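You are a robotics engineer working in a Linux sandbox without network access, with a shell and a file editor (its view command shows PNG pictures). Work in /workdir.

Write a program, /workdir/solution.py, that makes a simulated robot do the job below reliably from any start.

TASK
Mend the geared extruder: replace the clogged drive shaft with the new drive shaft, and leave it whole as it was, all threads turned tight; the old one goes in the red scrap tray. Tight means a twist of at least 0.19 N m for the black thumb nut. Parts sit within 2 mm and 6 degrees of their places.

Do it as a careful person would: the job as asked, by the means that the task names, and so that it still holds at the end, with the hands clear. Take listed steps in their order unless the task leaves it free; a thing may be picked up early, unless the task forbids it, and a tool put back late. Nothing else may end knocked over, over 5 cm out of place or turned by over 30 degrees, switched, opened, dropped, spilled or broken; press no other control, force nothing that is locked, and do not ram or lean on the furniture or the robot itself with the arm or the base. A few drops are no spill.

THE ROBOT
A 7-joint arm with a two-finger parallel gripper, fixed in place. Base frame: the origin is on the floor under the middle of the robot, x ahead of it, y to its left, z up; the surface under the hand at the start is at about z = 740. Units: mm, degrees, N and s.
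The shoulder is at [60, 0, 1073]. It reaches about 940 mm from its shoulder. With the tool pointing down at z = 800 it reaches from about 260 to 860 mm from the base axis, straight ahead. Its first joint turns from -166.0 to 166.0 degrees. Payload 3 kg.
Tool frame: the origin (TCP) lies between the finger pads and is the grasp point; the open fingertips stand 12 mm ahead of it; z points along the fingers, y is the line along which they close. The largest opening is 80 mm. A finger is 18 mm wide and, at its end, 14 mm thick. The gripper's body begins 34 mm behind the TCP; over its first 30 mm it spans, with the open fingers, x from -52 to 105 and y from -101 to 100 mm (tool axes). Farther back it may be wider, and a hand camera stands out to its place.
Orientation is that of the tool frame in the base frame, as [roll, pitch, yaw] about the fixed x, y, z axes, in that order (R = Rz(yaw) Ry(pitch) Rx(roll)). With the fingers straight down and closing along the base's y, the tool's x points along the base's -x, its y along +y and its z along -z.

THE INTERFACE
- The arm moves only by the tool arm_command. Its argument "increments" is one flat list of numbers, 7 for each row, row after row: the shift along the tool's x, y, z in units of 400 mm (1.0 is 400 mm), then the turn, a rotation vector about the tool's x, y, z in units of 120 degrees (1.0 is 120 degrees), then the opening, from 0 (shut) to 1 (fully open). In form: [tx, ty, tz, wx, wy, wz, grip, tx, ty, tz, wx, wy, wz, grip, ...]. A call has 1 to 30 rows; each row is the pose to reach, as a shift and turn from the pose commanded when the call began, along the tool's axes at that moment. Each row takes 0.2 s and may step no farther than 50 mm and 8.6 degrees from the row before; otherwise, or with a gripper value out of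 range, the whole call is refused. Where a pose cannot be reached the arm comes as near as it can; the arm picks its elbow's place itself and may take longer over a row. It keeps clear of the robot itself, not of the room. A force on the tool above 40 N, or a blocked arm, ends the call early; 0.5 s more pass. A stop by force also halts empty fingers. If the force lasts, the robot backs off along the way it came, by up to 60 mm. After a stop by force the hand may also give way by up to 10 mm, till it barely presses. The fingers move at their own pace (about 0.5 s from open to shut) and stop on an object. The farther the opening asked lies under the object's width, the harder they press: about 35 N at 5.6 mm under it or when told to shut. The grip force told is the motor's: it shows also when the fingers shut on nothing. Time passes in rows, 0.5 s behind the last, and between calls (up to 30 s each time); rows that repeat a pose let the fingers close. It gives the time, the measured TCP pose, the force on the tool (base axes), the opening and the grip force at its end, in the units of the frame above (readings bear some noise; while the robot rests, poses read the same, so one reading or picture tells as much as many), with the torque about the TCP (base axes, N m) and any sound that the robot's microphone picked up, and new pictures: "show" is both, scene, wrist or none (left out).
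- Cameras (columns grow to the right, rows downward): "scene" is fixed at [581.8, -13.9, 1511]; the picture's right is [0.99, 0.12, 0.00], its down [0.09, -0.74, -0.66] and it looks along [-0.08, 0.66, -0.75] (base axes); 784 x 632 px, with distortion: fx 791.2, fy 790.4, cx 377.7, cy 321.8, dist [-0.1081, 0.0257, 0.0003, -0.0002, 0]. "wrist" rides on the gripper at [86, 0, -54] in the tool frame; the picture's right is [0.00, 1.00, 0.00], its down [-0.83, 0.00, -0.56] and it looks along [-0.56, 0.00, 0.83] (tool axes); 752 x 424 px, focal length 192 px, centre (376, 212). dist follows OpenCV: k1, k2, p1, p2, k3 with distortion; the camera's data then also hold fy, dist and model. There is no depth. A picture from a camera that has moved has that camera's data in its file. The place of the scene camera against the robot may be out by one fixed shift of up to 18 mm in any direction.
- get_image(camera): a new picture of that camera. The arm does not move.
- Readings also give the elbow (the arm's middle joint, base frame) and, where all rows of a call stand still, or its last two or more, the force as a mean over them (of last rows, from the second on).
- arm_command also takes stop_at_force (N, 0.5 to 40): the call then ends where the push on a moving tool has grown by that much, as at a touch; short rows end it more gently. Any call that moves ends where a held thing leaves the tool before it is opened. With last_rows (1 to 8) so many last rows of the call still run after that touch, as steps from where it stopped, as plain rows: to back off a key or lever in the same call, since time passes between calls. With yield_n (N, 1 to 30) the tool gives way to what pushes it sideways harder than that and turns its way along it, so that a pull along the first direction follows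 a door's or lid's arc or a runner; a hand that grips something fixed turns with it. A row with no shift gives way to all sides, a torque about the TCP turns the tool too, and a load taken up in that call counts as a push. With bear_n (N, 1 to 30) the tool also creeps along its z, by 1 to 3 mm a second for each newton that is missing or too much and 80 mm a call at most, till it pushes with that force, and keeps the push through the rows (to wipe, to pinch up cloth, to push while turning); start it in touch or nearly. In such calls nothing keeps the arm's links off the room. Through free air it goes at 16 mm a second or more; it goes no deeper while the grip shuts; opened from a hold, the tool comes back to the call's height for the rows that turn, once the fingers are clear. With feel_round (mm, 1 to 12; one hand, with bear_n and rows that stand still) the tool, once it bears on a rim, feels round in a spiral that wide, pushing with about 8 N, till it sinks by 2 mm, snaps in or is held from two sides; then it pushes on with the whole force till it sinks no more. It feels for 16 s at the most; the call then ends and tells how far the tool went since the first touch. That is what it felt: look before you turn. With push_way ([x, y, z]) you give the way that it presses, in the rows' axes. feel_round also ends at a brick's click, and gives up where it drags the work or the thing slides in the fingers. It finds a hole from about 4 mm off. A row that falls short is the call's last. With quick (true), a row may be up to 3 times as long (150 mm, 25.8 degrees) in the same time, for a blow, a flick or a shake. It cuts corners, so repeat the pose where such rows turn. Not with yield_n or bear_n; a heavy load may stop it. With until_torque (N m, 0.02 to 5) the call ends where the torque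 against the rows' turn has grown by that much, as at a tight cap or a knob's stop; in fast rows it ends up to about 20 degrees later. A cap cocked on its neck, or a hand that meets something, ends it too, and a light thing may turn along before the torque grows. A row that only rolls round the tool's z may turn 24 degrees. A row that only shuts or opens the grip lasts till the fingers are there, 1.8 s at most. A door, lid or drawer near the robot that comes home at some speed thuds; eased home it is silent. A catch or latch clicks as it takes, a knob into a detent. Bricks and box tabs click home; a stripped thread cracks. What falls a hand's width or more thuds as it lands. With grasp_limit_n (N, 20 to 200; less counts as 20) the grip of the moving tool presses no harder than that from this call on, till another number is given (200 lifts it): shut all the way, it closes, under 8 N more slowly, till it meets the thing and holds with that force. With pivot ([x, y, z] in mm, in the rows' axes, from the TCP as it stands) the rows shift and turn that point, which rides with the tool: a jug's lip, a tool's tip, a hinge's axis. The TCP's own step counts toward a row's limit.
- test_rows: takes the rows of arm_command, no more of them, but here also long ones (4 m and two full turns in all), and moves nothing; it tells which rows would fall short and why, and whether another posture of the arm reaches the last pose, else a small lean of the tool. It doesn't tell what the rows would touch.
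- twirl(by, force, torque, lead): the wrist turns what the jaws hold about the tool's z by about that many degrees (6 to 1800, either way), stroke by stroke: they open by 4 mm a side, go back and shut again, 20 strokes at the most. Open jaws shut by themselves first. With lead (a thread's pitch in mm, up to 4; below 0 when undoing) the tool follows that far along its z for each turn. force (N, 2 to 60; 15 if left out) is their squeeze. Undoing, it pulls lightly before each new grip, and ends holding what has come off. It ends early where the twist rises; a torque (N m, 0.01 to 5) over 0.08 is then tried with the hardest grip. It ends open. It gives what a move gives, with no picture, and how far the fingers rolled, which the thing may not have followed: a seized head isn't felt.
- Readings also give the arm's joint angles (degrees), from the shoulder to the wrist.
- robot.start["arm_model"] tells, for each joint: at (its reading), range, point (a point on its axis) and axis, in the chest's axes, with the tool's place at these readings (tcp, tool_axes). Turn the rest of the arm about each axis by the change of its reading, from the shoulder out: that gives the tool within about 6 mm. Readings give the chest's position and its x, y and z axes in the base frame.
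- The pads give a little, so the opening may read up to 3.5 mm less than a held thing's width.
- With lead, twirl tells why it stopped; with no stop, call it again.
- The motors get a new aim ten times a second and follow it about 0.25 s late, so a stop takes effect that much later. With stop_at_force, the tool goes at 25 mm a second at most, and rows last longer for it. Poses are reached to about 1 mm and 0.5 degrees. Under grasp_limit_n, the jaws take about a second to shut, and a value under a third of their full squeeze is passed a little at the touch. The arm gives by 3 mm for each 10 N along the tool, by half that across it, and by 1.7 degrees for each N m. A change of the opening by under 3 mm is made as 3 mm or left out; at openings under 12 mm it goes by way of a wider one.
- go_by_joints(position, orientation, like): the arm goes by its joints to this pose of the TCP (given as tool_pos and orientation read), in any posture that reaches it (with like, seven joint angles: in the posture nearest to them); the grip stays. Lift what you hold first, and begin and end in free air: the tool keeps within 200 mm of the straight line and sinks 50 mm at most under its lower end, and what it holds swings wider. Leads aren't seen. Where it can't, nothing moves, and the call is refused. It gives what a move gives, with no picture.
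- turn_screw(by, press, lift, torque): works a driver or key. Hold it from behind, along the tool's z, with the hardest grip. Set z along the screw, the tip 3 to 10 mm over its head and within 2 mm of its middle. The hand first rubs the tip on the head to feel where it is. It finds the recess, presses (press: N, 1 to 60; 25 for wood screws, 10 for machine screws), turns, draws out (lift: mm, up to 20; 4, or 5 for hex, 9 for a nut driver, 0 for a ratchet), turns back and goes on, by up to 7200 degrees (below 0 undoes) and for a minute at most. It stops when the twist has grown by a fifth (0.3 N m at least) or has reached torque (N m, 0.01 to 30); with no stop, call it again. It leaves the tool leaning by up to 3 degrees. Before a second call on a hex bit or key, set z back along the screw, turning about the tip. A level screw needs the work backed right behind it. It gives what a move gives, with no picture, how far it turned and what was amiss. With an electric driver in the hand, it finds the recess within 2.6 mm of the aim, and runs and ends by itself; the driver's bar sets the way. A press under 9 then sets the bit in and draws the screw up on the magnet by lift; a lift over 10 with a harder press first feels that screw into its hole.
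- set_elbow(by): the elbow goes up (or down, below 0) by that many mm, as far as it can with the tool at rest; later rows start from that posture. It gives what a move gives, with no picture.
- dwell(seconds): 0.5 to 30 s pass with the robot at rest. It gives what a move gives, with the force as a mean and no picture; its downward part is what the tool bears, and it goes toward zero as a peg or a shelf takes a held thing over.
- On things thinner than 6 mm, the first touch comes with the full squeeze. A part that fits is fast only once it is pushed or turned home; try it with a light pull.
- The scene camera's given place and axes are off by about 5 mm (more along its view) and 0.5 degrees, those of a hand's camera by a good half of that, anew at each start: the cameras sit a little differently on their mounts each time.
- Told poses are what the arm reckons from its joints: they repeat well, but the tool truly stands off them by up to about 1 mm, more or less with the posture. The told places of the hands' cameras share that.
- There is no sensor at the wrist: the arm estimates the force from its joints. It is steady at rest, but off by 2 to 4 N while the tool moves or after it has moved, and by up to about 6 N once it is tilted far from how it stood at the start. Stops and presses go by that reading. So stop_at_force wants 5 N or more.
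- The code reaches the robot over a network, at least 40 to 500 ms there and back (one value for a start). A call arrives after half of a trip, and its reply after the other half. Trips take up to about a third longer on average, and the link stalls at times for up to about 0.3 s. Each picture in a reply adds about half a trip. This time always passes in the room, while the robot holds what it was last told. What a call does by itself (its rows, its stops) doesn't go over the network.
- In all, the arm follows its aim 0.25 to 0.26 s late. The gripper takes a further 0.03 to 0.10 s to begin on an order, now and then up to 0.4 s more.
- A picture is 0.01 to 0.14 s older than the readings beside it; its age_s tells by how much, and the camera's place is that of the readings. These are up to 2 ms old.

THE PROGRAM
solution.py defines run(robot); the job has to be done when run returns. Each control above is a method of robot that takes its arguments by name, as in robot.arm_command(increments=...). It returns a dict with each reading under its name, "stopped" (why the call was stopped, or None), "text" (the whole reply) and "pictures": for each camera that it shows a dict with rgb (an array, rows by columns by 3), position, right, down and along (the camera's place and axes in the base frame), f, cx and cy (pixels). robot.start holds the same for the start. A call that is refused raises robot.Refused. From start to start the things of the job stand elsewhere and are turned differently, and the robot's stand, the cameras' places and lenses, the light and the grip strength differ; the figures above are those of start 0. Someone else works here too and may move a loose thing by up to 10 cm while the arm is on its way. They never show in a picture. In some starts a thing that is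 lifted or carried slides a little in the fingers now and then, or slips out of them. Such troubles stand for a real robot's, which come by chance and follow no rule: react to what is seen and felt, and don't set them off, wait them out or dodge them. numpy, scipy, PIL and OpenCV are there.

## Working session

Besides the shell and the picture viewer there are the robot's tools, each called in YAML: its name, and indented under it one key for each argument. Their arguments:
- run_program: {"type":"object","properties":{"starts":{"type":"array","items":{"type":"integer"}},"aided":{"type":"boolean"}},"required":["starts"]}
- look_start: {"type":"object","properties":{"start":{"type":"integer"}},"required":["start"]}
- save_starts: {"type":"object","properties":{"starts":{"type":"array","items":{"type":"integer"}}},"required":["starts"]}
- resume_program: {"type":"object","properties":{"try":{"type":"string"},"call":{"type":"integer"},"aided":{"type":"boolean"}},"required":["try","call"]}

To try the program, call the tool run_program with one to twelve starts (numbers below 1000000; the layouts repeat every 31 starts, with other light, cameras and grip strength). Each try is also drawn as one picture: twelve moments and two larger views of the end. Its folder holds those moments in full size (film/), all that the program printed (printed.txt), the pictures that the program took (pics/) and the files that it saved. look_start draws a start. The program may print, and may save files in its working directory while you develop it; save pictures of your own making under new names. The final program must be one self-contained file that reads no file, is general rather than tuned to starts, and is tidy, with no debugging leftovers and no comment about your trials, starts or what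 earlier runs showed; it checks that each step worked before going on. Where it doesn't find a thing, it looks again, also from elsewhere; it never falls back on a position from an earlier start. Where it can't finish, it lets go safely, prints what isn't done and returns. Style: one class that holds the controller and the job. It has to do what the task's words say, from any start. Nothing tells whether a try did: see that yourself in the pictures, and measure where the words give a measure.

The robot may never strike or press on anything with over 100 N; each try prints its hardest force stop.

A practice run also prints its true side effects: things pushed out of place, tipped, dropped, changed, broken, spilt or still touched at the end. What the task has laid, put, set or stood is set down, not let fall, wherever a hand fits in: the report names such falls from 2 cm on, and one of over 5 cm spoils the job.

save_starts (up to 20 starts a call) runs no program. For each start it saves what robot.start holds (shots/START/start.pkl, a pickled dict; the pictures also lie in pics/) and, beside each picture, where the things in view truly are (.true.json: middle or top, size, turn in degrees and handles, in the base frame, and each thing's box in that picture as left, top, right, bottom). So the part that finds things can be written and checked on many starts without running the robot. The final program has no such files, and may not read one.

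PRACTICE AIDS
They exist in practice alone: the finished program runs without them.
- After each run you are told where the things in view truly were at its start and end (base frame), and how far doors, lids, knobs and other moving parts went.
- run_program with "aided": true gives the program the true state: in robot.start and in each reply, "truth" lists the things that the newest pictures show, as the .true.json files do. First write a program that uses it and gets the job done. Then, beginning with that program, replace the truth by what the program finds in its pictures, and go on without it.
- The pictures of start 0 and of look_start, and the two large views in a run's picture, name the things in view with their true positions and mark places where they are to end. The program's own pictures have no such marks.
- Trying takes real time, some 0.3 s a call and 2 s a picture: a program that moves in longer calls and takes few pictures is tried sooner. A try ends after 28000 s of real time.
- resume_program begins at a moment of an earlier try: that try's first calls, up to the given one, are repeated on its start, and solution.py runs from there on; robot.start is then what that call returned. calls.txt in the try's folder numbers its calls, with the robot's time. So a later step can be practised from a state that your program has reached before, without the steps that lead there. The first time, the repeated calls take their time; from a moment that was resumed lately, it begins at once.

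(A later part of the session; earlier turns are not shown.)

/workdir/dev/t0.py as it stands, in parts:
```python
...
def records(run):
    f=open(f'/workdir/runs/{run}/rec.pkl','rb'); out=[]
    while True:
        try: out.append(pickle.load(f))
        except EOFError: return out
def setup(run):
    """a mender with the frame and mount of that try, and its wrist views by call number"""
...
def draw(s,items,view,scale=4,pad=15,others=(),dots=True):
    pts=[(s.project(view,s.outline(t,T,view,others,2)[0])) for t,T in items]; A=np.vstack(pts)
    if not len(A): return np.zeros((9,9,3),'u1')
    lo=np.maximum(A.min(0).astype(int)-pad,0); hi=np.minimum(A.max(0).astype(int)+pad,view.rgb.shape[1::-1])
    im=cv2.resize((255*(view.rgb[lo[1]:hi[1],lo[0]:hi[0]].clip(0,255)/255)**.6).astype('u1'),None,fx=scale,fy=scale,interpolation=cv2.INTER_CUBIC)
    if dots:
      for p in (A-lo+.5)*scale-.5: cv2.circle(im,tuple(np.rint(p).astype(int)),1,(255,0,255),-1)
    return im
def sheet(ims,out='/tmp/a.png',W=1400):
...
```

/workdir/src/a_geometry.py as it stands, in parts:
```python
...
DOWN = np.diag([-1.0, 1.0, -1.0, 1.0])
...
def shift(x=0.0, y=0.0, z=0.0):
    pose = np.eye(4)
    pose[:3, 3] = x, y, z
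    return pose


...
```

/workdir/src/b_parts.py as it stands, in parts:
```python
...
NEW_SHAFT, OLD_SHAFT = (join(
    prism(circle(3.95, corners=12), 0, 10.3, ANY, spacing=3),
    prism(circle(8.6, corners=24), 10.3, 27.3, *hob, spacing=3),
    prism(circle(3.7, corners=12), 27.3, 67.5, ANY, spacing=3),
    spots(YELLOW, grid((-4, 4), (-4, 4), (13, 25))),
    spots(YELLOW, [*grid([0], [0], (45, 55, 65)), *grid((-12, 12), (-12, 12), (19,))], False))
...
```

```bash
cd /workdir; lg(){ grep -v "move>follow\|set_jaws" runs/$1/log.txt | sed 's/ arm_c//; s/  */ /g; s/lower>follow/low/' | cut -c1-170; }; lg 028_start0 | sed -n '/CARRY new/,$p'; echo 16; lg 028_start16 | sed -n '/CARRY left thumb nut fit/,$p' | head -24; echo 1;  lg 028_start1 | sed -n '/CARRY new/,$p' | head -14; echo 13; head -4 runs/028_start13/log.txt | cut -c1-250; tail -3 runs/028_start13/log.txt | cut -c1-250
```

```text
97 t532 CARRY new drive shaft fit_shaft
100 t540 CONFIRM new drive shaft [0.51, 0.51] [-166.1 -100.4 0. ] yaw -0.0 lean 0.0 err [ 0.3 0.6 -0.3] true yaw 19 tilt 0
102 t544 low [-165.5 -100.5 56.3] q7 -1.9 F [0.9, 0.1, 1.2] op 21.4 
107 t551 GRIP new drive shaft [0.42, 0.39, 0.3, 0.35, 0.4] moved [ 0.1 -0.1 -0.5] [0.1 1.4 0.1] err [-0. -0.1 0.4] true yaw 14 tilt 0
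110 t556 low [-0.1 -0.4 71.7] q7 -5.9 F [0.2, -0.4, 4.4] op 6.2 
113 t559 CONFIRM new drive shaft [0.48, 0.47] [ 0. 0.5 16. ] yaw -15.0 lean 0.0 err [0.4 0. 0.7] true yaw 14 tilt 0
113 t559 CARRY bearing cover fit_cover
116 t564 CONFIRM bearing cover [0.66, 0.66, 0.66, 0.67] [ -0.3 -180.1 0. ] yaw -0.1 lean 0.0 err [ 0.4 -0.2 0.2] true yaw 0 tilt 0
118 t569 low [ -36.1 -180.3 13.5] q7 -60.6 F [0.0, 0.4, 0.9] op 46.2 
122 t574 GRIP bearing cover [0.64, 0.64, 0.62, 0.64, 0.32] moved [ 0.1 -0.2 0.1] [ 0. -0.5 -0. ] err [ 0.4 -0.5 -0.4] true yaw 0 tilt 0
125 t581 low [-35.7 -0.3 59.7] q7 -71.9 F [0.5, 1.3, 2.5] op 31.6 TOUCH 
128 t584 CONFIRM bearing cover [0.66, 0.66, 0.65, 0.66] [-0.2 -0.2 46. ] yaw -0.1 lean 0.0 err [ 0.2 -0.7 0.2] true yaw 0 tilt 0
128 t584 CARRY left thumb nut fit_nut
131 t588 CONFIRM left thumb nut [0.63, 0.63, 0.64, 0.65] [ -79.7 -120.3 0. ] yaw 39.4 lean 0.0 err [0.4 0.3 0.7] true yaw -141 tilt 0
133 t594 low [ -79.5 -120.5 13.8] q7 -1.5 F [0.3, 1.0, 1.4] op 40.6 
137 t599 GRIP left thumb nut [0.38, 0.4, 0.24, 0.39, 0.24] moved [-0.1 -0.2 -0.2] [ 0. -0. -0.3] err [-0.1 0.3 0.5] true yaw -150 tilt 1
140 t603 low [-62.4 -0.9 75.7] q7 0.1 F [-1.0, -0.3, 3.7] op 25.7 
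143 t606 CONFIRM left thumb nut [0.6, 0.6, 0.6, 0.59] [-61.9 -0.6 62. ] yaw 28.4 lean 0.0 err [ 0. -0.2 0.7] true yaw -151 tilt 0
146 t608 CONFIRM left thumb nut [0.6, 0.6, 0.6, 0.6] [-62. -0.6 62. ] yaw 29.5 lean 0.0 err [-0.1 -0.2 0.7] true yaw -151 tilt 0
148 t613 low [-61.7 -0.6 76.2] q7 0.5 F [0.5, 0.2, 1.1] op 40.9 
149 t675 run>tighten twirl [-62.2 -0.1 73.5] q7 101.7 F [0.2, 0.1, 0.6] op 40.9 ['fingers rolled: 1010.0']
150 t736 run>tighten twirl [-63.4 -0.9 71.6] q7 102.5 F [0.5, 0.9, 0.5] op 40.9 ['fingers rolled: 900.0']
151 t770 run>tighten twirl [-62.5 -0.4 72. ] q7 -29.3 F [0.6, 0.2, 0.0] op 40.9 the twist at the wrist rose to the torque asked for ['fingers rolled: 260.0']
152 t785 run>tighten twirl [-62.7 -0.7 72. ] q7 30.9 F [-0.1, -0.4, 0.0] op 40.9 the twist at the wrist rose to the torque asked for ['fingers rolled: 63.0']
153 t815 run>tighten twirl [-62.1 -0.3 71.7] q7 -79.1 F [-0.9, -0.7, 0.8] op 40.9 the twist at the wrist rose to the torque asked for ['fingers rolled: 60.0']
154 t849 run>tighten twirl [-63. 0.1 71.4] q7 -42.9 F [0.2, 0.4, 0.3] op 40.3 the twist at the wrist rose to the torque asked for ['fingers rolled: 205.0']
155 t862 run>tighten twirl [-62.8 0.4 71.4] q7 -22.6 F [0.5, 0.7, 1.0] op 40.9 the twist at the wrist rose to the torque asked for ['fingers rolled: 23.0']
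157 t863 CONFIRM left thumb nut [0.57, 0.58, 0.59, 0.58] [-62. -0.5 56. ] yaw -5.0 lean 0.0 err [-0.1 -0.2 0.7] true yaw 174 tilt 0
157 t863 CARRY right thumb nut fit_nut
160 t867 CONFIRM right thumb nut [0.61, 0.61, 0.62, 0.61] [ 80.1 -90.1 0. ] yaw 3.0 lean 0.0 err [-0.3 -0.2 0.7] true yaw 152 tilt 0
162 t872 low [ 79.8 -90.5 14.2] q7 2.1 F [0.9, 1.3, 0.4] op 40.9 
166 t876 GRIP right thumb nut [0.37, 0.37, 0.36, 0.32, 0.32] moved [ 0. -0.2 0.7] [ 0.1 -0.4 0.7] err [ 0.5 0.2 -0.8] true yaw 150 tilt 0
169 t881 low [61.4 -0.6 76.3] q7 3.9 F [-0.2, -0.4, 3.6] op 26.4 
172 t884 CONFIRM right thumb nut [0.61, 0.61, 0.6, 0.61] [61.9 -0.3 62. ] yaw -0.2 lean 0.0 err [ 0.8 -0.1 0.7] true yaw 150 tilt 0
175 t886 CONFIRM right thumb nut [0.61, 0.61, 0.6, 0.62] [62.1 -0.3 62. ] yaw -1.1 lean 0.0 err [ 0.9 -0.2 0.7] true yaw 150 tilt 0
177 t891 low [61.9 -0.6 75.8] q7 3.4 F [-0.6, 0.6, 0.6] op 41.5 
178 t953 run>tighten twirl [61.5 0.1 72.9] q7 105.1 F [0.2, 1.4, 0.2] op 41.5 ['fingers rolled: 1010.0']
179 t1013 run>tighten twirl [61.9 -0.2 71.8] q7 105.7 F [0.6, 0.6, 0.4] op 41.5 ['fingers rolled: 900.0']
180 t1075 run>tighten twirl [60.7 0.3 71.2] q7 100.5 F [-0.4, 0.2, 1.3] op 40.9 ['fingers rolled: 499.0']
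181 t1106 run>tighten twirl [61.6 -0.4 71.4] q7 1.5 F [0.2, 0.3, 0.5] op 40.3 the twist at the wrist rose to the torque asked for ['fingers rolled: 61.0']
182 t1118 run>tighten twirl [61.7 -0.2 71.4] q7 4.3 F [0.5, 0.6, 0.6] op 41.5 the twist at the wrist rose to the torque asked for ['fingers rolled: 2.0']
184 t1119 CONFIRM right thumb nut [0.59, 0.57, 0.59, 0.57] [61.9 -0.4 56. ] yaw -6.5 lean 0.0 err [ 0.8 -0.2 0.7] true yaw 115 tilt 0
184 t1119 CARRY big gear fit_gear
187 t1122 CONFIRM big gear [0.53, 0.53, 0.53, 0.53] [ 0.5 -104. 0. ] yaw -0.3 lean 0.0 err [ 0. -0.5 0.7] true yaw 0 tilt 0
189 t1128 low [ 0.6 -103.9 25. ] q7 12.0 F [0.6, 0.8, 1.3] op 36.3 
193 t1133 GRIP big gear [0.43, 0.42, 0.43, 0.31, 0.38] moved [ 0.2 -0.2 -0.2] [-0. 0.6 -0.5] err [-0.4 -0.9 -0.3] true yaw 0 tilt 0
195 t1136 low [ -0.5 0.2 107. ] q7 8.7 F [-0.3, 0.8, 0.0] op 21.1 TOUCH 
198 t1140 low [-1. -0.3 98.7] q7 1.3 F [-0.1, 0.4, 0.6] op 21.1 
200 t1144 low [-0.4 -0.4 80.8] q7 9.0 F [0.0, 0.3, 3.0] op 21.1 
203 t1146 CONFIRM big gear [0.52, 0.51, 0.51, 0.51] [ 0.3 -0.5 56. ] yaw 0.1 lean 0.0 err [ 0.7 -0.9 0.7] true yaw 0 tilt 0
16
207 t675 CARRY left thumb nut fit_nut
211 t681 CONFIRM left thumb nut [0.49, 0.53, 0.52, 0.5] [-79.5 -90.4 0. ] yaw -19.6 lean 0.0 err [-0. -0.7 0.8] true yaw 131 tilt 0
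213 t686 low [-79.5 -89.4 13.8] q7 27.5 F [-1.3, 1.9, 0.9] op 40.7 
217 t691 GRIP left thumb nut [0.37, 0.35, 0.38, 0.24, 0.26] moved [0.1 0.3 0.3] [-0. -0.2 0.2] err [-0.1 0.2 -0.1] true yaw 120 tilt 0
220 t696 low [-61. 0.9 75.5] q7 29.7 F [-0.1, 0.3, 0.9] op 25.8 TOUCH 
223 t698 CONFIRM left thumb nut [0.48, 0.48, 0.48, 0.47] [-61.9 -0.5 62. ] yaw -30.4 lean 0.0 err [-0.4 -0.7 0.8] true yaw 120 tilt 0
226 t702 CONFIRM left thumb nut [0.43, 0.43, 0.43, 0.43] [-62. 0. 62.] yaw -29.4 lean 0.0 err [-0.5 -0.2 0.8] true yaw 120 tilt 0
228 t707 low [-61.9 -0.2 75.6] q7 16.1 F [-0.9, 0.1, 1.3] op 40.8 
229 t770 run>tighten twirl [-61.6 0.6 74.2] q7 118.9 F [-0.2, 0.4, 0.3] op 41.4 ['fingers rolled: 1020.0']
230 t832 run>tighten twirl [-61. 0.1 72.5] q7 119.2 F [-1.0, -0.7, 0.6] op 41.5 ['fingers rolled: 900.0']
231 t866 run>tighten twirl [-61.4 0.9 71.6] q7 -1.1 F [-0.7, -0.8, 1.0] op 40.9 the twist at the wrist rose to the torque asked for ['fingers rolled: 260.0']
232 t934 run>tighten twirl [-66. -3.1 72.5] q7 54.8 F [-0.9, 0.6, 2.0] op 40.1 the twist at the wrist rose to the torque asked for ['fingers rolled: 625.0']
233 t994 run>tighten twirl [-60.8 0.6 73.5] q7 -105.9 F [-0.4, 0.6, 0.6] op 41.0 the twist at the wrist rose to the torque asked for ['fingers rolled: 326.0']
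234 t1044 run>tighten twirl [-60.9 -0.1 72.6] q7 -33.8 F [-1.1, -0.6, 1.5] op 40.9 the twist at the wrist rose to the torque asked for ['fingers rolled: 428.0']
235 t1099 run>tighten twirl [-60.8 -0.4 72.9] q7 -20.3 F [-0.2, 0.4, 0.1] op 40.9 the twist at the wrist rose to the torque asked for ['fingers rolled: 599.0']
236 t1148 run>tighten twirl [-60.4 -0.1 73.7] q7 -42.4 F [-2.2, 1.3, 0.3] op 40.9 the twist at the wrist rose to the torque asked for ['fingers rolled: 514.0']
1
96 t565 CARRY new drive shaft fit_shaft
99 t572 CONFIRM new drive shaft [0.53, 0.53] [118.3 -71.7 0. ] yaw 0.0 lean 0.0 err [ 1. 1.9 -0.3] true yaw -5 tilt 0
101 t578 low [118.5 -71.2 56.2] q7 -13.9 F [0.8, -0.1, 0.3] op 21.2 
106 t584 GRIP new drive shaft [0.47, 0.4, 0.35, 0.42, 0.41] moved [ 0.1 -0.1 -0.5] [ 0.2 1.3 -0.4] err [1. 0.6 0.1] true yaw -15 tilt 0
109 t590 low [-0.2 0.3 80.1] q7 -1.5 F [0.8, -0.6, -0.4] op 6.1 TOUCH 
111 t591 GRIP new drive shaft [0.44, 0.47, 0.4, 0.41, 0.39] moved [-0.1 -0.2 -0.4] [ 0.1 -0.7 -1. ] err [0.3 0.6 0.9] true yaw -15 tilt 1
114 t596 low [-0.4 1.7 81.2] q7 -0.2 F [0.5, 0.9, 0.7] op 6.1 TOUCH 
116 t597 GRIP new drive shaft [0.45, 0.5, 0.44, 0.42, 0.44] moved [ 4. -0.2 -1.8] [-0.2 -3.1 -2.2] err [ 0.1 -2.2 2.4] true yaw -17 tilt 1
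119 t602 low [ 0.2 5.7 82.3] q7 1.9 F [-0.5, 0.2, 0.0] op 6.1 TOUCH 
121 t604 GRIP new drive shaft [0.5, 0.5, 0.42, 0.47, 0.35] moved [-0. -0. -0.] [-0. 0.2 -1. ] err [ 0.1 -2.2 2.5] true yaw -18 tilt 3
124 t609 low [-0.3 3.4 72. ] q7 3.4 F [-0.5, 0.3, 1.5] op 6.1 TOUCH 
126 t610 GRIP new drive shaft [0.49, 0.47, 0.41, 0.39, 0.47] moved [-0.1 -0. 0.4] [-0.1 0.3 -0.7] err [-0.1 -1.1 2.2] true yaw -20 tilt 3
129 t616 low [ 0.2 3.1 72.1] q7 3.6 F [0.2, -0.4, 0.9] op 6.1 TOUCH 
131 t617 GRIP new drive shaft [0.5, 0.43, 0.5, 0.39, 0.45] moved [-0. 0.1 -0.1] [-0.1 0.2 1.2] err [-0.2 -2.3 2.2] true yaw -20 tilt 2
13
1 t0 go_by_joints REFUSED it found no way there; nothing moved
2 t12    <genexpr>>swing go_by [ 43.5 261.2 359.7] q7 -0.7 F [0.0, 0.3, -0.7] op 79.9  
3 t16    unhook>follow arm_c [154.1 369.7 360.1] q7 24.0 F [-0.3, 0.0, -1.1] op 79.9  ["the arm would meet the robot's body; short by 39.0 mm and 6.0 degrees)"]
4 t16    unhook>follow arm_c [154.1 369.7 360.1] q7 23.9 F [-0.3, -0.1, -1.0] op 79.9  ["the arm would meet the robot's body; short by 37.0 mm and 6.0 degrees)"]
16 t29    unhook>follow arm_c [-68.7 361.8 560.4] q7 26.2 F [0.3, -0.5, -0.2] op 79.9  
17 t31    unhook>follow arm_c [-87.1 263.4 360.8] q7 23.6 F [0.0, -0.7, -0.6] op 79.9  
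18 t31 go_by_joints REFUSED it found no way there; nothing moved
```

```bash
cd /workdir; cat > dev/lg <<'E'
#!/bin/bash
grep -v "move>follow\|set_jaws" /workdir/runs/$1/log.txt | sed 's/ arm_c//; s/  */ /g; s/lower>follow/low/; s/drive shaft/shaft/; s/thumb nut/nut/; s/the twist at the wrist rose to the torque asked for/TORQUE/; s/fingers rolled/rolled/' | cut -c1-${2:-160}
E
chmod +x dev/lg; dev/lg 028_start16 | sed -n '/CARRY new/,/CARRY bear/p' | grep -v "^1[5-9]" | head -16; cd dev; cat > t7.py <<'E'
from t0 import *
ims=[]
for run,ks in (('028_start0',(107,113)),('028_start1',(106,116)),('028_start16',None)):
    m,V=setup(run)
    if ks is None: ks=[int(l.split()[0]) for l in open(f'/workdir/runs/{run}/log.txt') if 'GRIP new' in l][:1]
    for k in ks:
        v=V[k]; T=v.tool@inv(shift(z=56)@DOWN) if v.opening<10 else m.frame@shift(z=16)
        ims.append(draw(m,[(NEW_SHAFT,T)],v,6,10))
    print(run,[o['gripper_force'] for n,k,o in records(run) if n=='arm_command' and o['gripper_force']>5][:3])
sheet(ims)
E
python3 t7.py
```

```text
96 t535 CARRY new shaft fit_shaft
99 t543 CONFIRM new shaft [0.46, 0.46] [-230.1 -52.6 0. ] yaw -0.0 lean 0.0 err [-0.5 0.1 -0.2] true yaw 130 tilt 0
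101 t548 low [-230.1 -51.9 55.8] q7 18.8 F [-1.0, -0.7, 0.8] op 21.4 
106 t556 GRIP new shaft [0.41, 0.38, 0.47, 0.38, 0.36] moved [ 3.9 0.5 -2. ] [-0.2 -1.8 4.3] err [-0.7 -2.5 2.6] true yaw 119 tilt 0
109 t560 low [ 0.5 4.5 80.9] q7 5.1 F [0.1, 0.3, -0.3] op 6.2 TOUCH 
111 t561 GRIP new shaft [0.46, 0.36, 0.38, 0.44, 0.36] moved [-0. 0.1 -0. ] [0.1 0.8 1.5] err [-0.2 -2.1 2.9] true yaw 124 tilt 2
114 t565 low [ 0.6 4.7 81.3] q7 4.5 F [0.4, -0.1, 1.0] op 6.2 TOUCH 
116 t567 GRIP new shaft [0.47, 0.44, 0.41, 0.42, 0.42] moved [-0. 0.1 -1.1] [0.1 1.3 1.4] err [-0.3 -2.7 3.6] true yaw 125 tilt 2
119 t571 low [ 2.2 5.5 82.2] q7 2.3 F [-2.0, -0.2, 1.5] op 6.2 TOUCH 
121 t572 GRIP new shaft [0.46, 0.46, 0.42, 0.4, 0.46] moved [-0. -0. -0.1] [ 0.1 0.4 -0.9] err [-0.6 -3.5 3.5] true yaw 127 tilt 1
124 t576 low [ 1.1 5.4 82.2] q7 3.7 F [-1.5, 0.3, 2.5] op 6.2 TOUCH 
126 t577 GRIP new shaft [0.51, 0.5, 0.45, 0.5, 0.42] moved [-0. 0.1 0.7] [ 0. -0.5 0.9] err [ 0. -3.1 2.7] true yaw 126 tilt 0
129 t581 low [ 0.9 6.1 82.2] q7 2.9 F [0.6, 0.4, 2.9] op 6.2 TOUCH 
131 t582 GRIP new shaft [0.49, 0.47, 0.44, 0.44, 0.41] moved [-0. 0.1 -0.5] [0. 0.4 2.2] err [ 0.2 -2.4 4.1] true yaw 127 tilt 1
134 t587 low [ 0.2 3.8 80.6] q7 0.8 F [-1.0, 1.2, -0.2] op 6.2 TOUCH 
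136 t588 GRIP new shaft [0.44, 0.45, 0.43, 0.46, 0.47] moved [ 0.1 -0.1 -0.1] [ 0.2 1.3 -2.8] err [-0.1 -2.6 4.1] true yaw 130 tilt 2
028_start0 [35.7, 35.2, 35.0]
028_start1 [43.7, 44.5, 43.7]
028_start16 [41.2, 41.2, 41.3]
```

View /tmp/a.png

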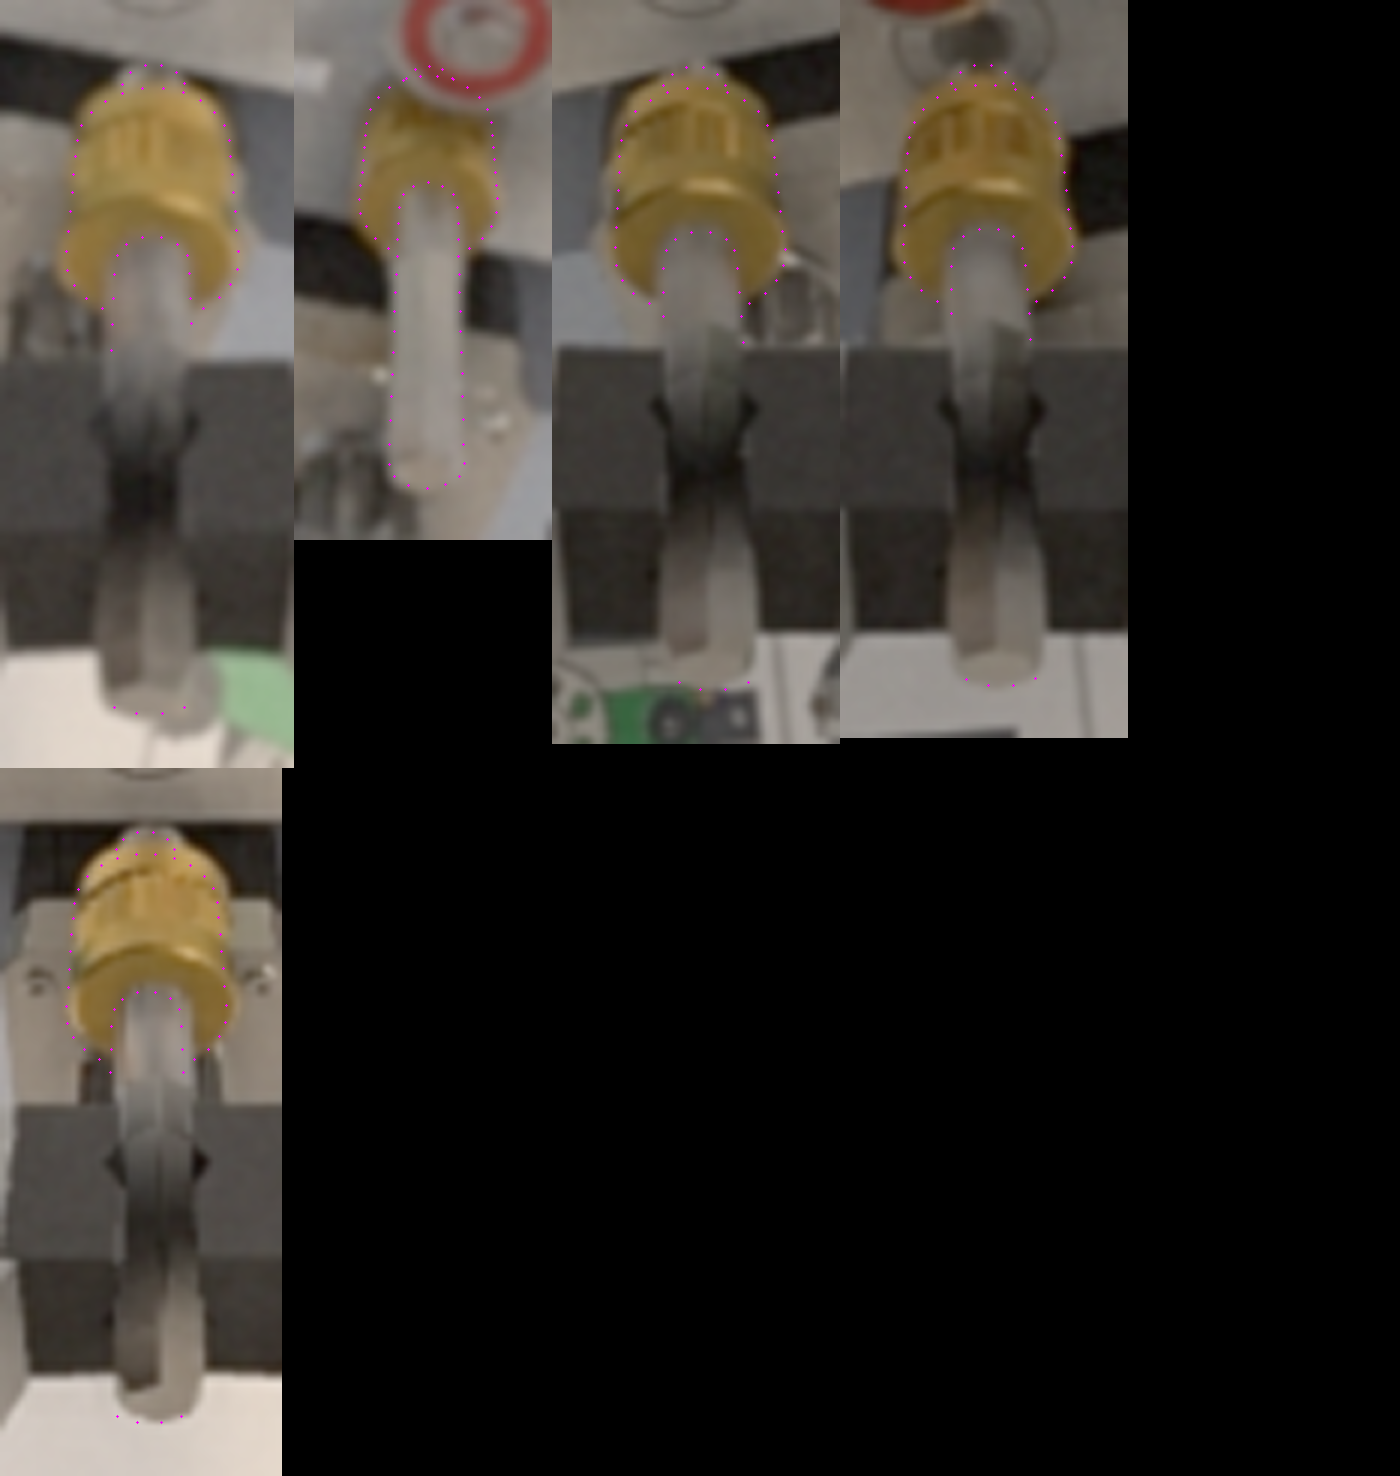

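```bash
cd /workdir; ls; wc -l src/*.py; cat src/a_geometry.py src/b_parts.py
```

```text
__pycache__
build.sh
dev
mont.py
pics
runs
shots
solution.py
src
start0
tab.py
  183 src/a_geometry.py
  131 src/b_parts.py
  166 src/c_see.py
  174 src/d_move.py
  118 src/e_find.py
  238 src/f_job.py
 1010 total
"""Replace the clogged drive shaft of the geared extruder.

Lengths are in mm and angles in degrees. Poses are 4 x 4 matrices in the base frame. The
extruder's own frame lies on the table under the drive shaft, with x toward the hot end and
y toward the motor. Each loose part's frame lies in the middle of its underside.
"""
import re
from contextlib import suppress
from functools import cache
from itertools import product
from types import SimpleNamespace

import cv2
import numpy as np
from numpy.linalg import inv, norm
from scipy.optimize import least_squares
from scipy.spatial.transform import Rotation
from scipy.stats import gmean

LIGHT, YELLOW, GREEN, RED, ANY = range(5)
UP = np.array([0.0, 0.0, 1.0])
DOWN = np.diag([-1.0, 1.0, -1.0, 1.0])
TABLE_HEIGHT = 740.0
TIGHT_TWIST = 0.35
HOVER = 36.0
SPARE_OPENING = 14.0


# ---------------------------------------------------------------- poses

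def shift(x=0.0, y=0.0, z=0.0):
    pose = np.eye(4)
    pose[:3, 3] = x, y, z
    return pose


def turn(x=0.0, y=0.0, z=0.0):
    """The pose that turns by this rotation vector."""
    pose = np.eye(4)
    pose[:3, :3] = Rotation.from_rotvec([x, y, z], degrees=True).as_matrix()
    return pose


def apply(pose, points):
    return np.asarray(points, float) @ pose[:3, :3].T + pose[:3, 3]


def rotvec(pose):
    return Rotation.from_matrix(pose[:3, :3]).as_rotvec(degrees=True)


def bearing(vector):
    return np.degrees(np.arctan2(vector[1], vector[0]))


def wrap(angle, period=360.0):
    return (angle + period / 2) % period - period / 2


def lean(pose):
    """How far the pose's z axis leans from straight up."""
    return np.degrees(np.arccos(np.clip(pose[2, 2], -1, 1)))


def grid(xs, ys, zs=(0,)):
    return np.array(list(product(xs, ys, zs)), float)


# ---------------------------------------------------------------- shapes

def circle(radius, x=0.0, y=0.0, corners=20, start=0.0):
    angles = np.radians(start + np.arange(corners) * 360 / corners)
    return np.c_[x + radius * np.cos(angles), y + radius * np.sin(angles)]


def box(x0, x1, y0, y1, radius=0.0):
    """A rectangle's outline, anticlockwise, with rounded corners."""
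    middles = [(x1 - radius, y1 - radius), (x0 + radius, y1 - radius),
               (x0 + radius, y0 + radius), (x1 - radius, y0 + radius)]
    if not radius:
        return np.array(middles, float)
    return np.vstack([circle(radius, x, y, 12, 90 * i)[:4] for i, (x, y) in enumerate(middles)])


def cogs(count, root, tip, profile, start=0.0):
    """A toothed outline. The profile gives a tooth's corners as (part of a pitch, at the tip)."""
    corners = [(start + (i + at) * 360 / count, tip if out else root)
               for i in range(count) for at, out in profile]
    return np.vstack([circle(radius, corners=1, start=angle) for angle, radius in corners])


def sides(outline, spacing):
    """Points along an outline at z = 0, with the way it runs and its outward normal there."""
    rows = []
    for a, b in zip(outline, np.roll(outline, -1, 0)):
        count = max(1, round(norm(b - a) / spacing))
        x, y = (b - a) / norm(b - a)
        rows += [[*(a + (b - a) * (i + 0.5) / count), 0, x, y, 0, y, -x, 0] for i in range(count)]
    return np.array(rows)


def shape(edges=(), solids=(), skin=(), spots=()):
    """What is known of a thing's form.

    edges: rows of point, tangent, the normals of the two faces that meet there, colour channel,
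        contrast (+1: more of the colour inside, -1: less, 0: either), whether it is a marking,
        and the size of the detail that it belongs to
    solids: convex bodies, each as rows of outward normal and offset
    skin: points on the surface
    spots: rows of a point, a colour channel (LIGHT stands for black) and whether it shows there
    """
    return SimpleNamespace(edges=np.reshape(edges, (-1, 16)), solids=list(solids),
                           skin=np.reshape(skin, (-1, 3)), spots=np.reshape(spots, (-1, 5)))


def edge_rows(points, tangents, first, second, *labels):
    columns = [np.broadcast_to(v, points.shape) for v in (points, tangents, first, second)]
    return np.hstack(columns + [np.tile(labels, (len(points), 1))])


def marking(outline, z, channel, contrast, facing=1, detail=np.inf):
    """An outline on a flat face that looks up (facing 1) or down (-1)."""
    at, way, out = np.split(sides(outline, 5), 3, axis=1)
    return shape(edge_rows(at + z * UP, way, facing * UP, out, channel, contrast, 1, detail))


def prism(outline, z0, z1, channel=None, contrast=0, spacing=6.0):
    """A convex body. With a channel, its silhouette is looked for in pictures."""
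    at, way, out = np.split(sides(outline, spacing), 3, axis=1)
    normals = sides(outline, np.inf)[:, 6:]
    corners = np.c_[outline, np.zeros(len(outline))]
    planes = np.vstack([np.c_[normals, np.sum(normals * corners, 1)], [*UP, z1], [*-UP, -z0]])
    count = max(1, round((z1 - z0) / min(spacing, 4)))
    rim, middle = np.vstack([at, corners]), corners.mean(0)
    skin = [rim + z * UP for z in np.linspace(z0, z1, count // 3 + 2)]
    skin += [middle + (at[::2] - middle) * part + z1 * UP for part in (0.2, 0.6)]
    edges = []
    if channel is not None:
        edges = [edge_rows(at + z * UP, way, side * UP, out, channel, contrast, 0, np.inf)
                 for z, side in ((z0, -1), (z1, 1))]
        edges += [edge_rows(corners + z * UP, UP, np.roll(normals, 1, 0), normals,
                            channel, contrast, 0, np.inf)
                  for z in z0 + (np.arange(count) + 0.5) * (z1 - z0) / count]
    return shape(np.vstack(edges) if edges else (), [planes], np.vstack(skin))


def spots(channel, points, shows=True):
    return shape(spots=[[*point, channel, shows] for point in points])


def join(*shapes):
    return shape(np.vstack([s.edges for s in shapes]), [body for s in shapes for body in s.solids],
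                 np.vstack([s.skin for s in shapes]), np.vstack([s.spots for s in shapes]))


def placed(thing, pose):
    """The shape as it stands at a pose."""
    rotation = pose[:3, :3]
    edges, colours = thing.edges.copy(), thing.spots.copy()
    edges[:, :12] = (edges[:, :12].reshape(-1, 3) @ rotation.T).reshape(-1, 12)
    edges[:, :3] += pose[:3, 3]
    colours[:, :3] = apply(pose, colours[:, :3])
    solids = [np.c_[body[:, :3] @ rotation.T, body[:, 3] + body[:, :3] @ rotation.T @ pose[:3, 3]]
              for body in thing.solids]
    return shape(edges, solids, apply(pose, thing.skin), colours)


def hidden(points, eye, solids):
    """Which points a solid hides from the eye."""
    result = np.zeros(len(points), bool)
    for body in solids:
        rate = (points - eye) @ body[:, :3].T
        reach = (body[:, 3] - 0.3 - body[:, :3] @ eye) / np.where(np.abs(rate) < 1e-9, 1e-9, rate)
        enters = np.where(rate <= -1e-9, reach, 0).max(1)
        leaves = np.where(rate > -1e-9, reach, 1).min(1)
        result |= enters < leaves
    return result


def gap(points, solids):
    """About how far the nearest point lies outside the nearest solid."""
    return min((points @ body[:, :3].T - body[:, 3]).max(1).min() for body in solids)



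# ---------------------------------------------------------------- the things of the job

GEAR = join(
    prism(circle(30), 0, 11.4),
    prism(circle(11), 11.4, 25, LIGHT),
    marking(circle(11), 25, LIGHT, 0),
    marking(cogs(39, 28.3, 31.9, [(-0.33, 0), (-0.11, 1), (0.11, 1), (0.33, 0)], 90),
            11.4, LIGHT, 1, detail=2.3),
    *[marking(circle(5.86, x, y, 14), 11.4, LIGHT, -1) for x, y in circle(19.35, 0, 0, 6, 30)])

NUT = join(
    shape(prism(cogs(12, 12.3, 13.5, [(-0.41, 0), (-0.08, 1), (0.08, 1), (0.41, 0)]),
                4.9, 14.7, LIGHT, -1, spacing=10).edges),
    prism(circle(12.7), 4.9, 14.7),
    prism(circle(8), 0, 4.9),
    marking(circle(4.95, corners=16), 14.7, YELLOW, 1),
    spots(LIGHT, np.c_[circle(8.5, corners=6), np.full(6, 12)]))

COVER = join(
    prism(box(-76, 76, -15.9, 15.9, 9), 0.8, 9.4, GREEN, 1),
    *[marking(circle(radius), 10, GREEN, contrast, detail=2)
      for radius, contrast in ((10.65, -1), (9.05, 1), (5.55, -1))],
    *[marking(circle(3.6, x, corners=12), 10, GREEN, -1, detail=5) for x in (-61.5, 61.5)],
    spots(GREEN, grid((-45, -20, 20, 45), (-6, 6), (8,))))

# The new shaft's hob is brass all over; the old one's is partly covered by the clog.
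NEW_SHAFT, OLD_SHAFT = (join(
    prism(circle(3.95, corners=12), 0, 10.3, ANY, spacing=3),
    prism(circle(8.6, corners=24), 10.3, 27.3, *hob, spacing=3),
    prism(circle(3.7, corners=12), 27.3, 67.5, ANY, spacing=3),
    spots(YELLOW, grid((-4, 4), (-4, 4), (13, 25))),
    spots(YELLOW, [*grid([0], [0], (45, 55, 65)), *grid((-12, 12), (-12, 12), (19,))], False))
    for hob in ((YELLOW, 1), (ANY, 0)))

TRAY = join(
    shape(prism(box(-39, 39, -58.5, 58.5, 6), 0, 27, RED, 1).edges),
    prism(box(-39, 39, -58.5, 58.5), 0, 3),
    *[prism(box(x, x + 3, -58.5, 58.5), 0, 27) for x in (-39, 36)],
    *[prism(box(-39, 39, y, y + 3), 0, 27) for y in (-58.5, 55.5)],
    spots(RED, grid((-25, 25), (-45, 0, 45), (15,))))

# Base plate, block, idler, motor, pinion, hot end, and the two pillars with their studs.
BODY = join(
    prism(box(-84.5, 84.5, -44.3, 69.4), 0, 7.4, LIGHT, -1, spacing=10),
    prism(box(-76, 76, -34, 16), 7, 25),
    prism(circle(11, 0, -22, 8), 25, 38),
    prism(box(-21, 21, 19, 61), 7, 55),
    prism(circle(9.5, 0, 40.5, 8), 55, 76),
    prism(box(76, 126, -12, 12), 0, 45),
    prism(box(-106, -76, -10, 10), 0, 8),
    *[prism(box(x, x + 26, -25, 16), 25, 46) for x in (-76, 50)],
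    *[prism(circle(3, x, corners=6), 46, 67) for x in (-61.5, 61.5)])

WHOLE = join(BODY, placed(GEAR, shift(z=56)), placed(COVER, shift(z=46)),
             *[placed(NUT, shift(x, 0, 56)) for x in (-61.5, 61.5)],
             shape(solids=placed(OLD_SHAFT, shift(z=16)).solids))
WHOLE.spots = spots(GREEN, grid((-43, 43), (-8, 8), (54,))).spots

# In the extruder's frame: the table, and the instruction card that leans back behind the motor.
BOUNDS = [np.array([[0.0, 0.0, 1.0, 0.0]]), np.array([[0.0, -0.947, 0.321, -173.3]])]
BENCH = (-300, 262, -315, 180)


@cache
def fingers(opening, margin=0.0):
    """The fingers and the gripper's body in the tool frame, with a margin round them."""
    half, side = opening / 2, margin / 2
    return join(prism(box(-32 - margin, 32 + margin, -101 - margin, 101 + margin), -110, margin - 34),
                *[prism(box(-9 - side, 9 + side, *sorted((way * half, way * (half + thick + side)))),
                        z0, z1)
                  for way in (-1, 1) for thick, z0, z1 in ((15, -4, 12), (25, -34, -4))])


@cache
def hand(opening, margin):
    """The fingers, the body, the camera and the wrist."""
    return join(fingers(opening, margin),
                prism(box(-52 - margin, 110 + margin, -24 - margin, 24 + margin), -110, margin - 35),
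                prism(circle(55 + margin, corners=8), -260, -110, spacing=25))


def grips(x, heights, yaws, tilts=(0,), backs=(0,)):
    """Tool poses in a part's frame, each with its cost. Earlier heights are the better ones."""
    return [(4 * heights.index(z) + abs(tilt) + back,
             turn(z=yaw) @ shift(x, 0, z) @ DOWN @ turn(y=tilt) @ shift(z=-back))
            for z, yaw, tilt, back in product(heights, yaws, tilts, backs)]


def loose(name, form, seat=None, period=0, width=0, holds=(), rests=()):
    """A loose thing.

    seat: its place in the extruder's frame
    period: the turn about its z after which it is the same again (0 for a round thing)
    width: its width between the fingers
    holds: the ways to grip it
    rests: the ways in which it can lie on the table, other than upright
    """
    return SimpleNamespace(name=name, form=form, seat=seat, period=period, width=width, holds=holds,
                           rests=rests, pose=None)


class ExtruderMender:
    """The controller and the job.

    An InterruptedError is a mishap after which a step is tried again; a RuntimeError ends the job.
    """

    def __init__(self, robot):
        self.robot = robot
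        self.shoulder = np.add(robot.start["chest position"], robot.start["arm_model"]["point"][0])
        self.mount = np.zeros(6)
        self.frame = self.held = self.grip = None
        self.jaws = robot.start["opening"]
        self.note(robot.start)
        self.aim = self.tool

        around = range(0, 360, 15)
        nut_holds = grips(0, (14,), around)
        shaft_holds = (grips(0, (56, 61, 48), around, (0, 8, -8, 16, -16, 24, -24))
                       + grips(0, (56,), range(0, 360, 90), (70, 76), (4, 6, 8, 10, 12)))
        lying = [shift(-26, 0, 10.2) @ turn(y=93.5)]
        self.gear = loose("big gear", GEAR, shift(z=56), 120, 22, grips(0, (25,), around))
        self.nuts = [loose(f"{side} thumb nut", NUT, shift(x, 0, 56), 30, 27, nut_holds)
                     for side, x in (("left", -61.5), ("right", 61.5))]
        self.cover = loose("bearing cover", COVER, shift(z=46), 180, 32, grips(36, (13,), (0, 180)))
        self.old = loose("clogged drive shaft", OLD_SHAFT, shift(z=16), 0, 7.5, shaft_holds, lying)
        self.new = loose("new drive shaft", NEW_SHAFT, self.old.seat, 0, 7.5, shaft_holds, lying)
        self.tray = loose("scrap tray", TRAY, period=180)
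        self.things = [self.gear, *self.nuts, self.cover, self.old, self.new, self.tray]
```

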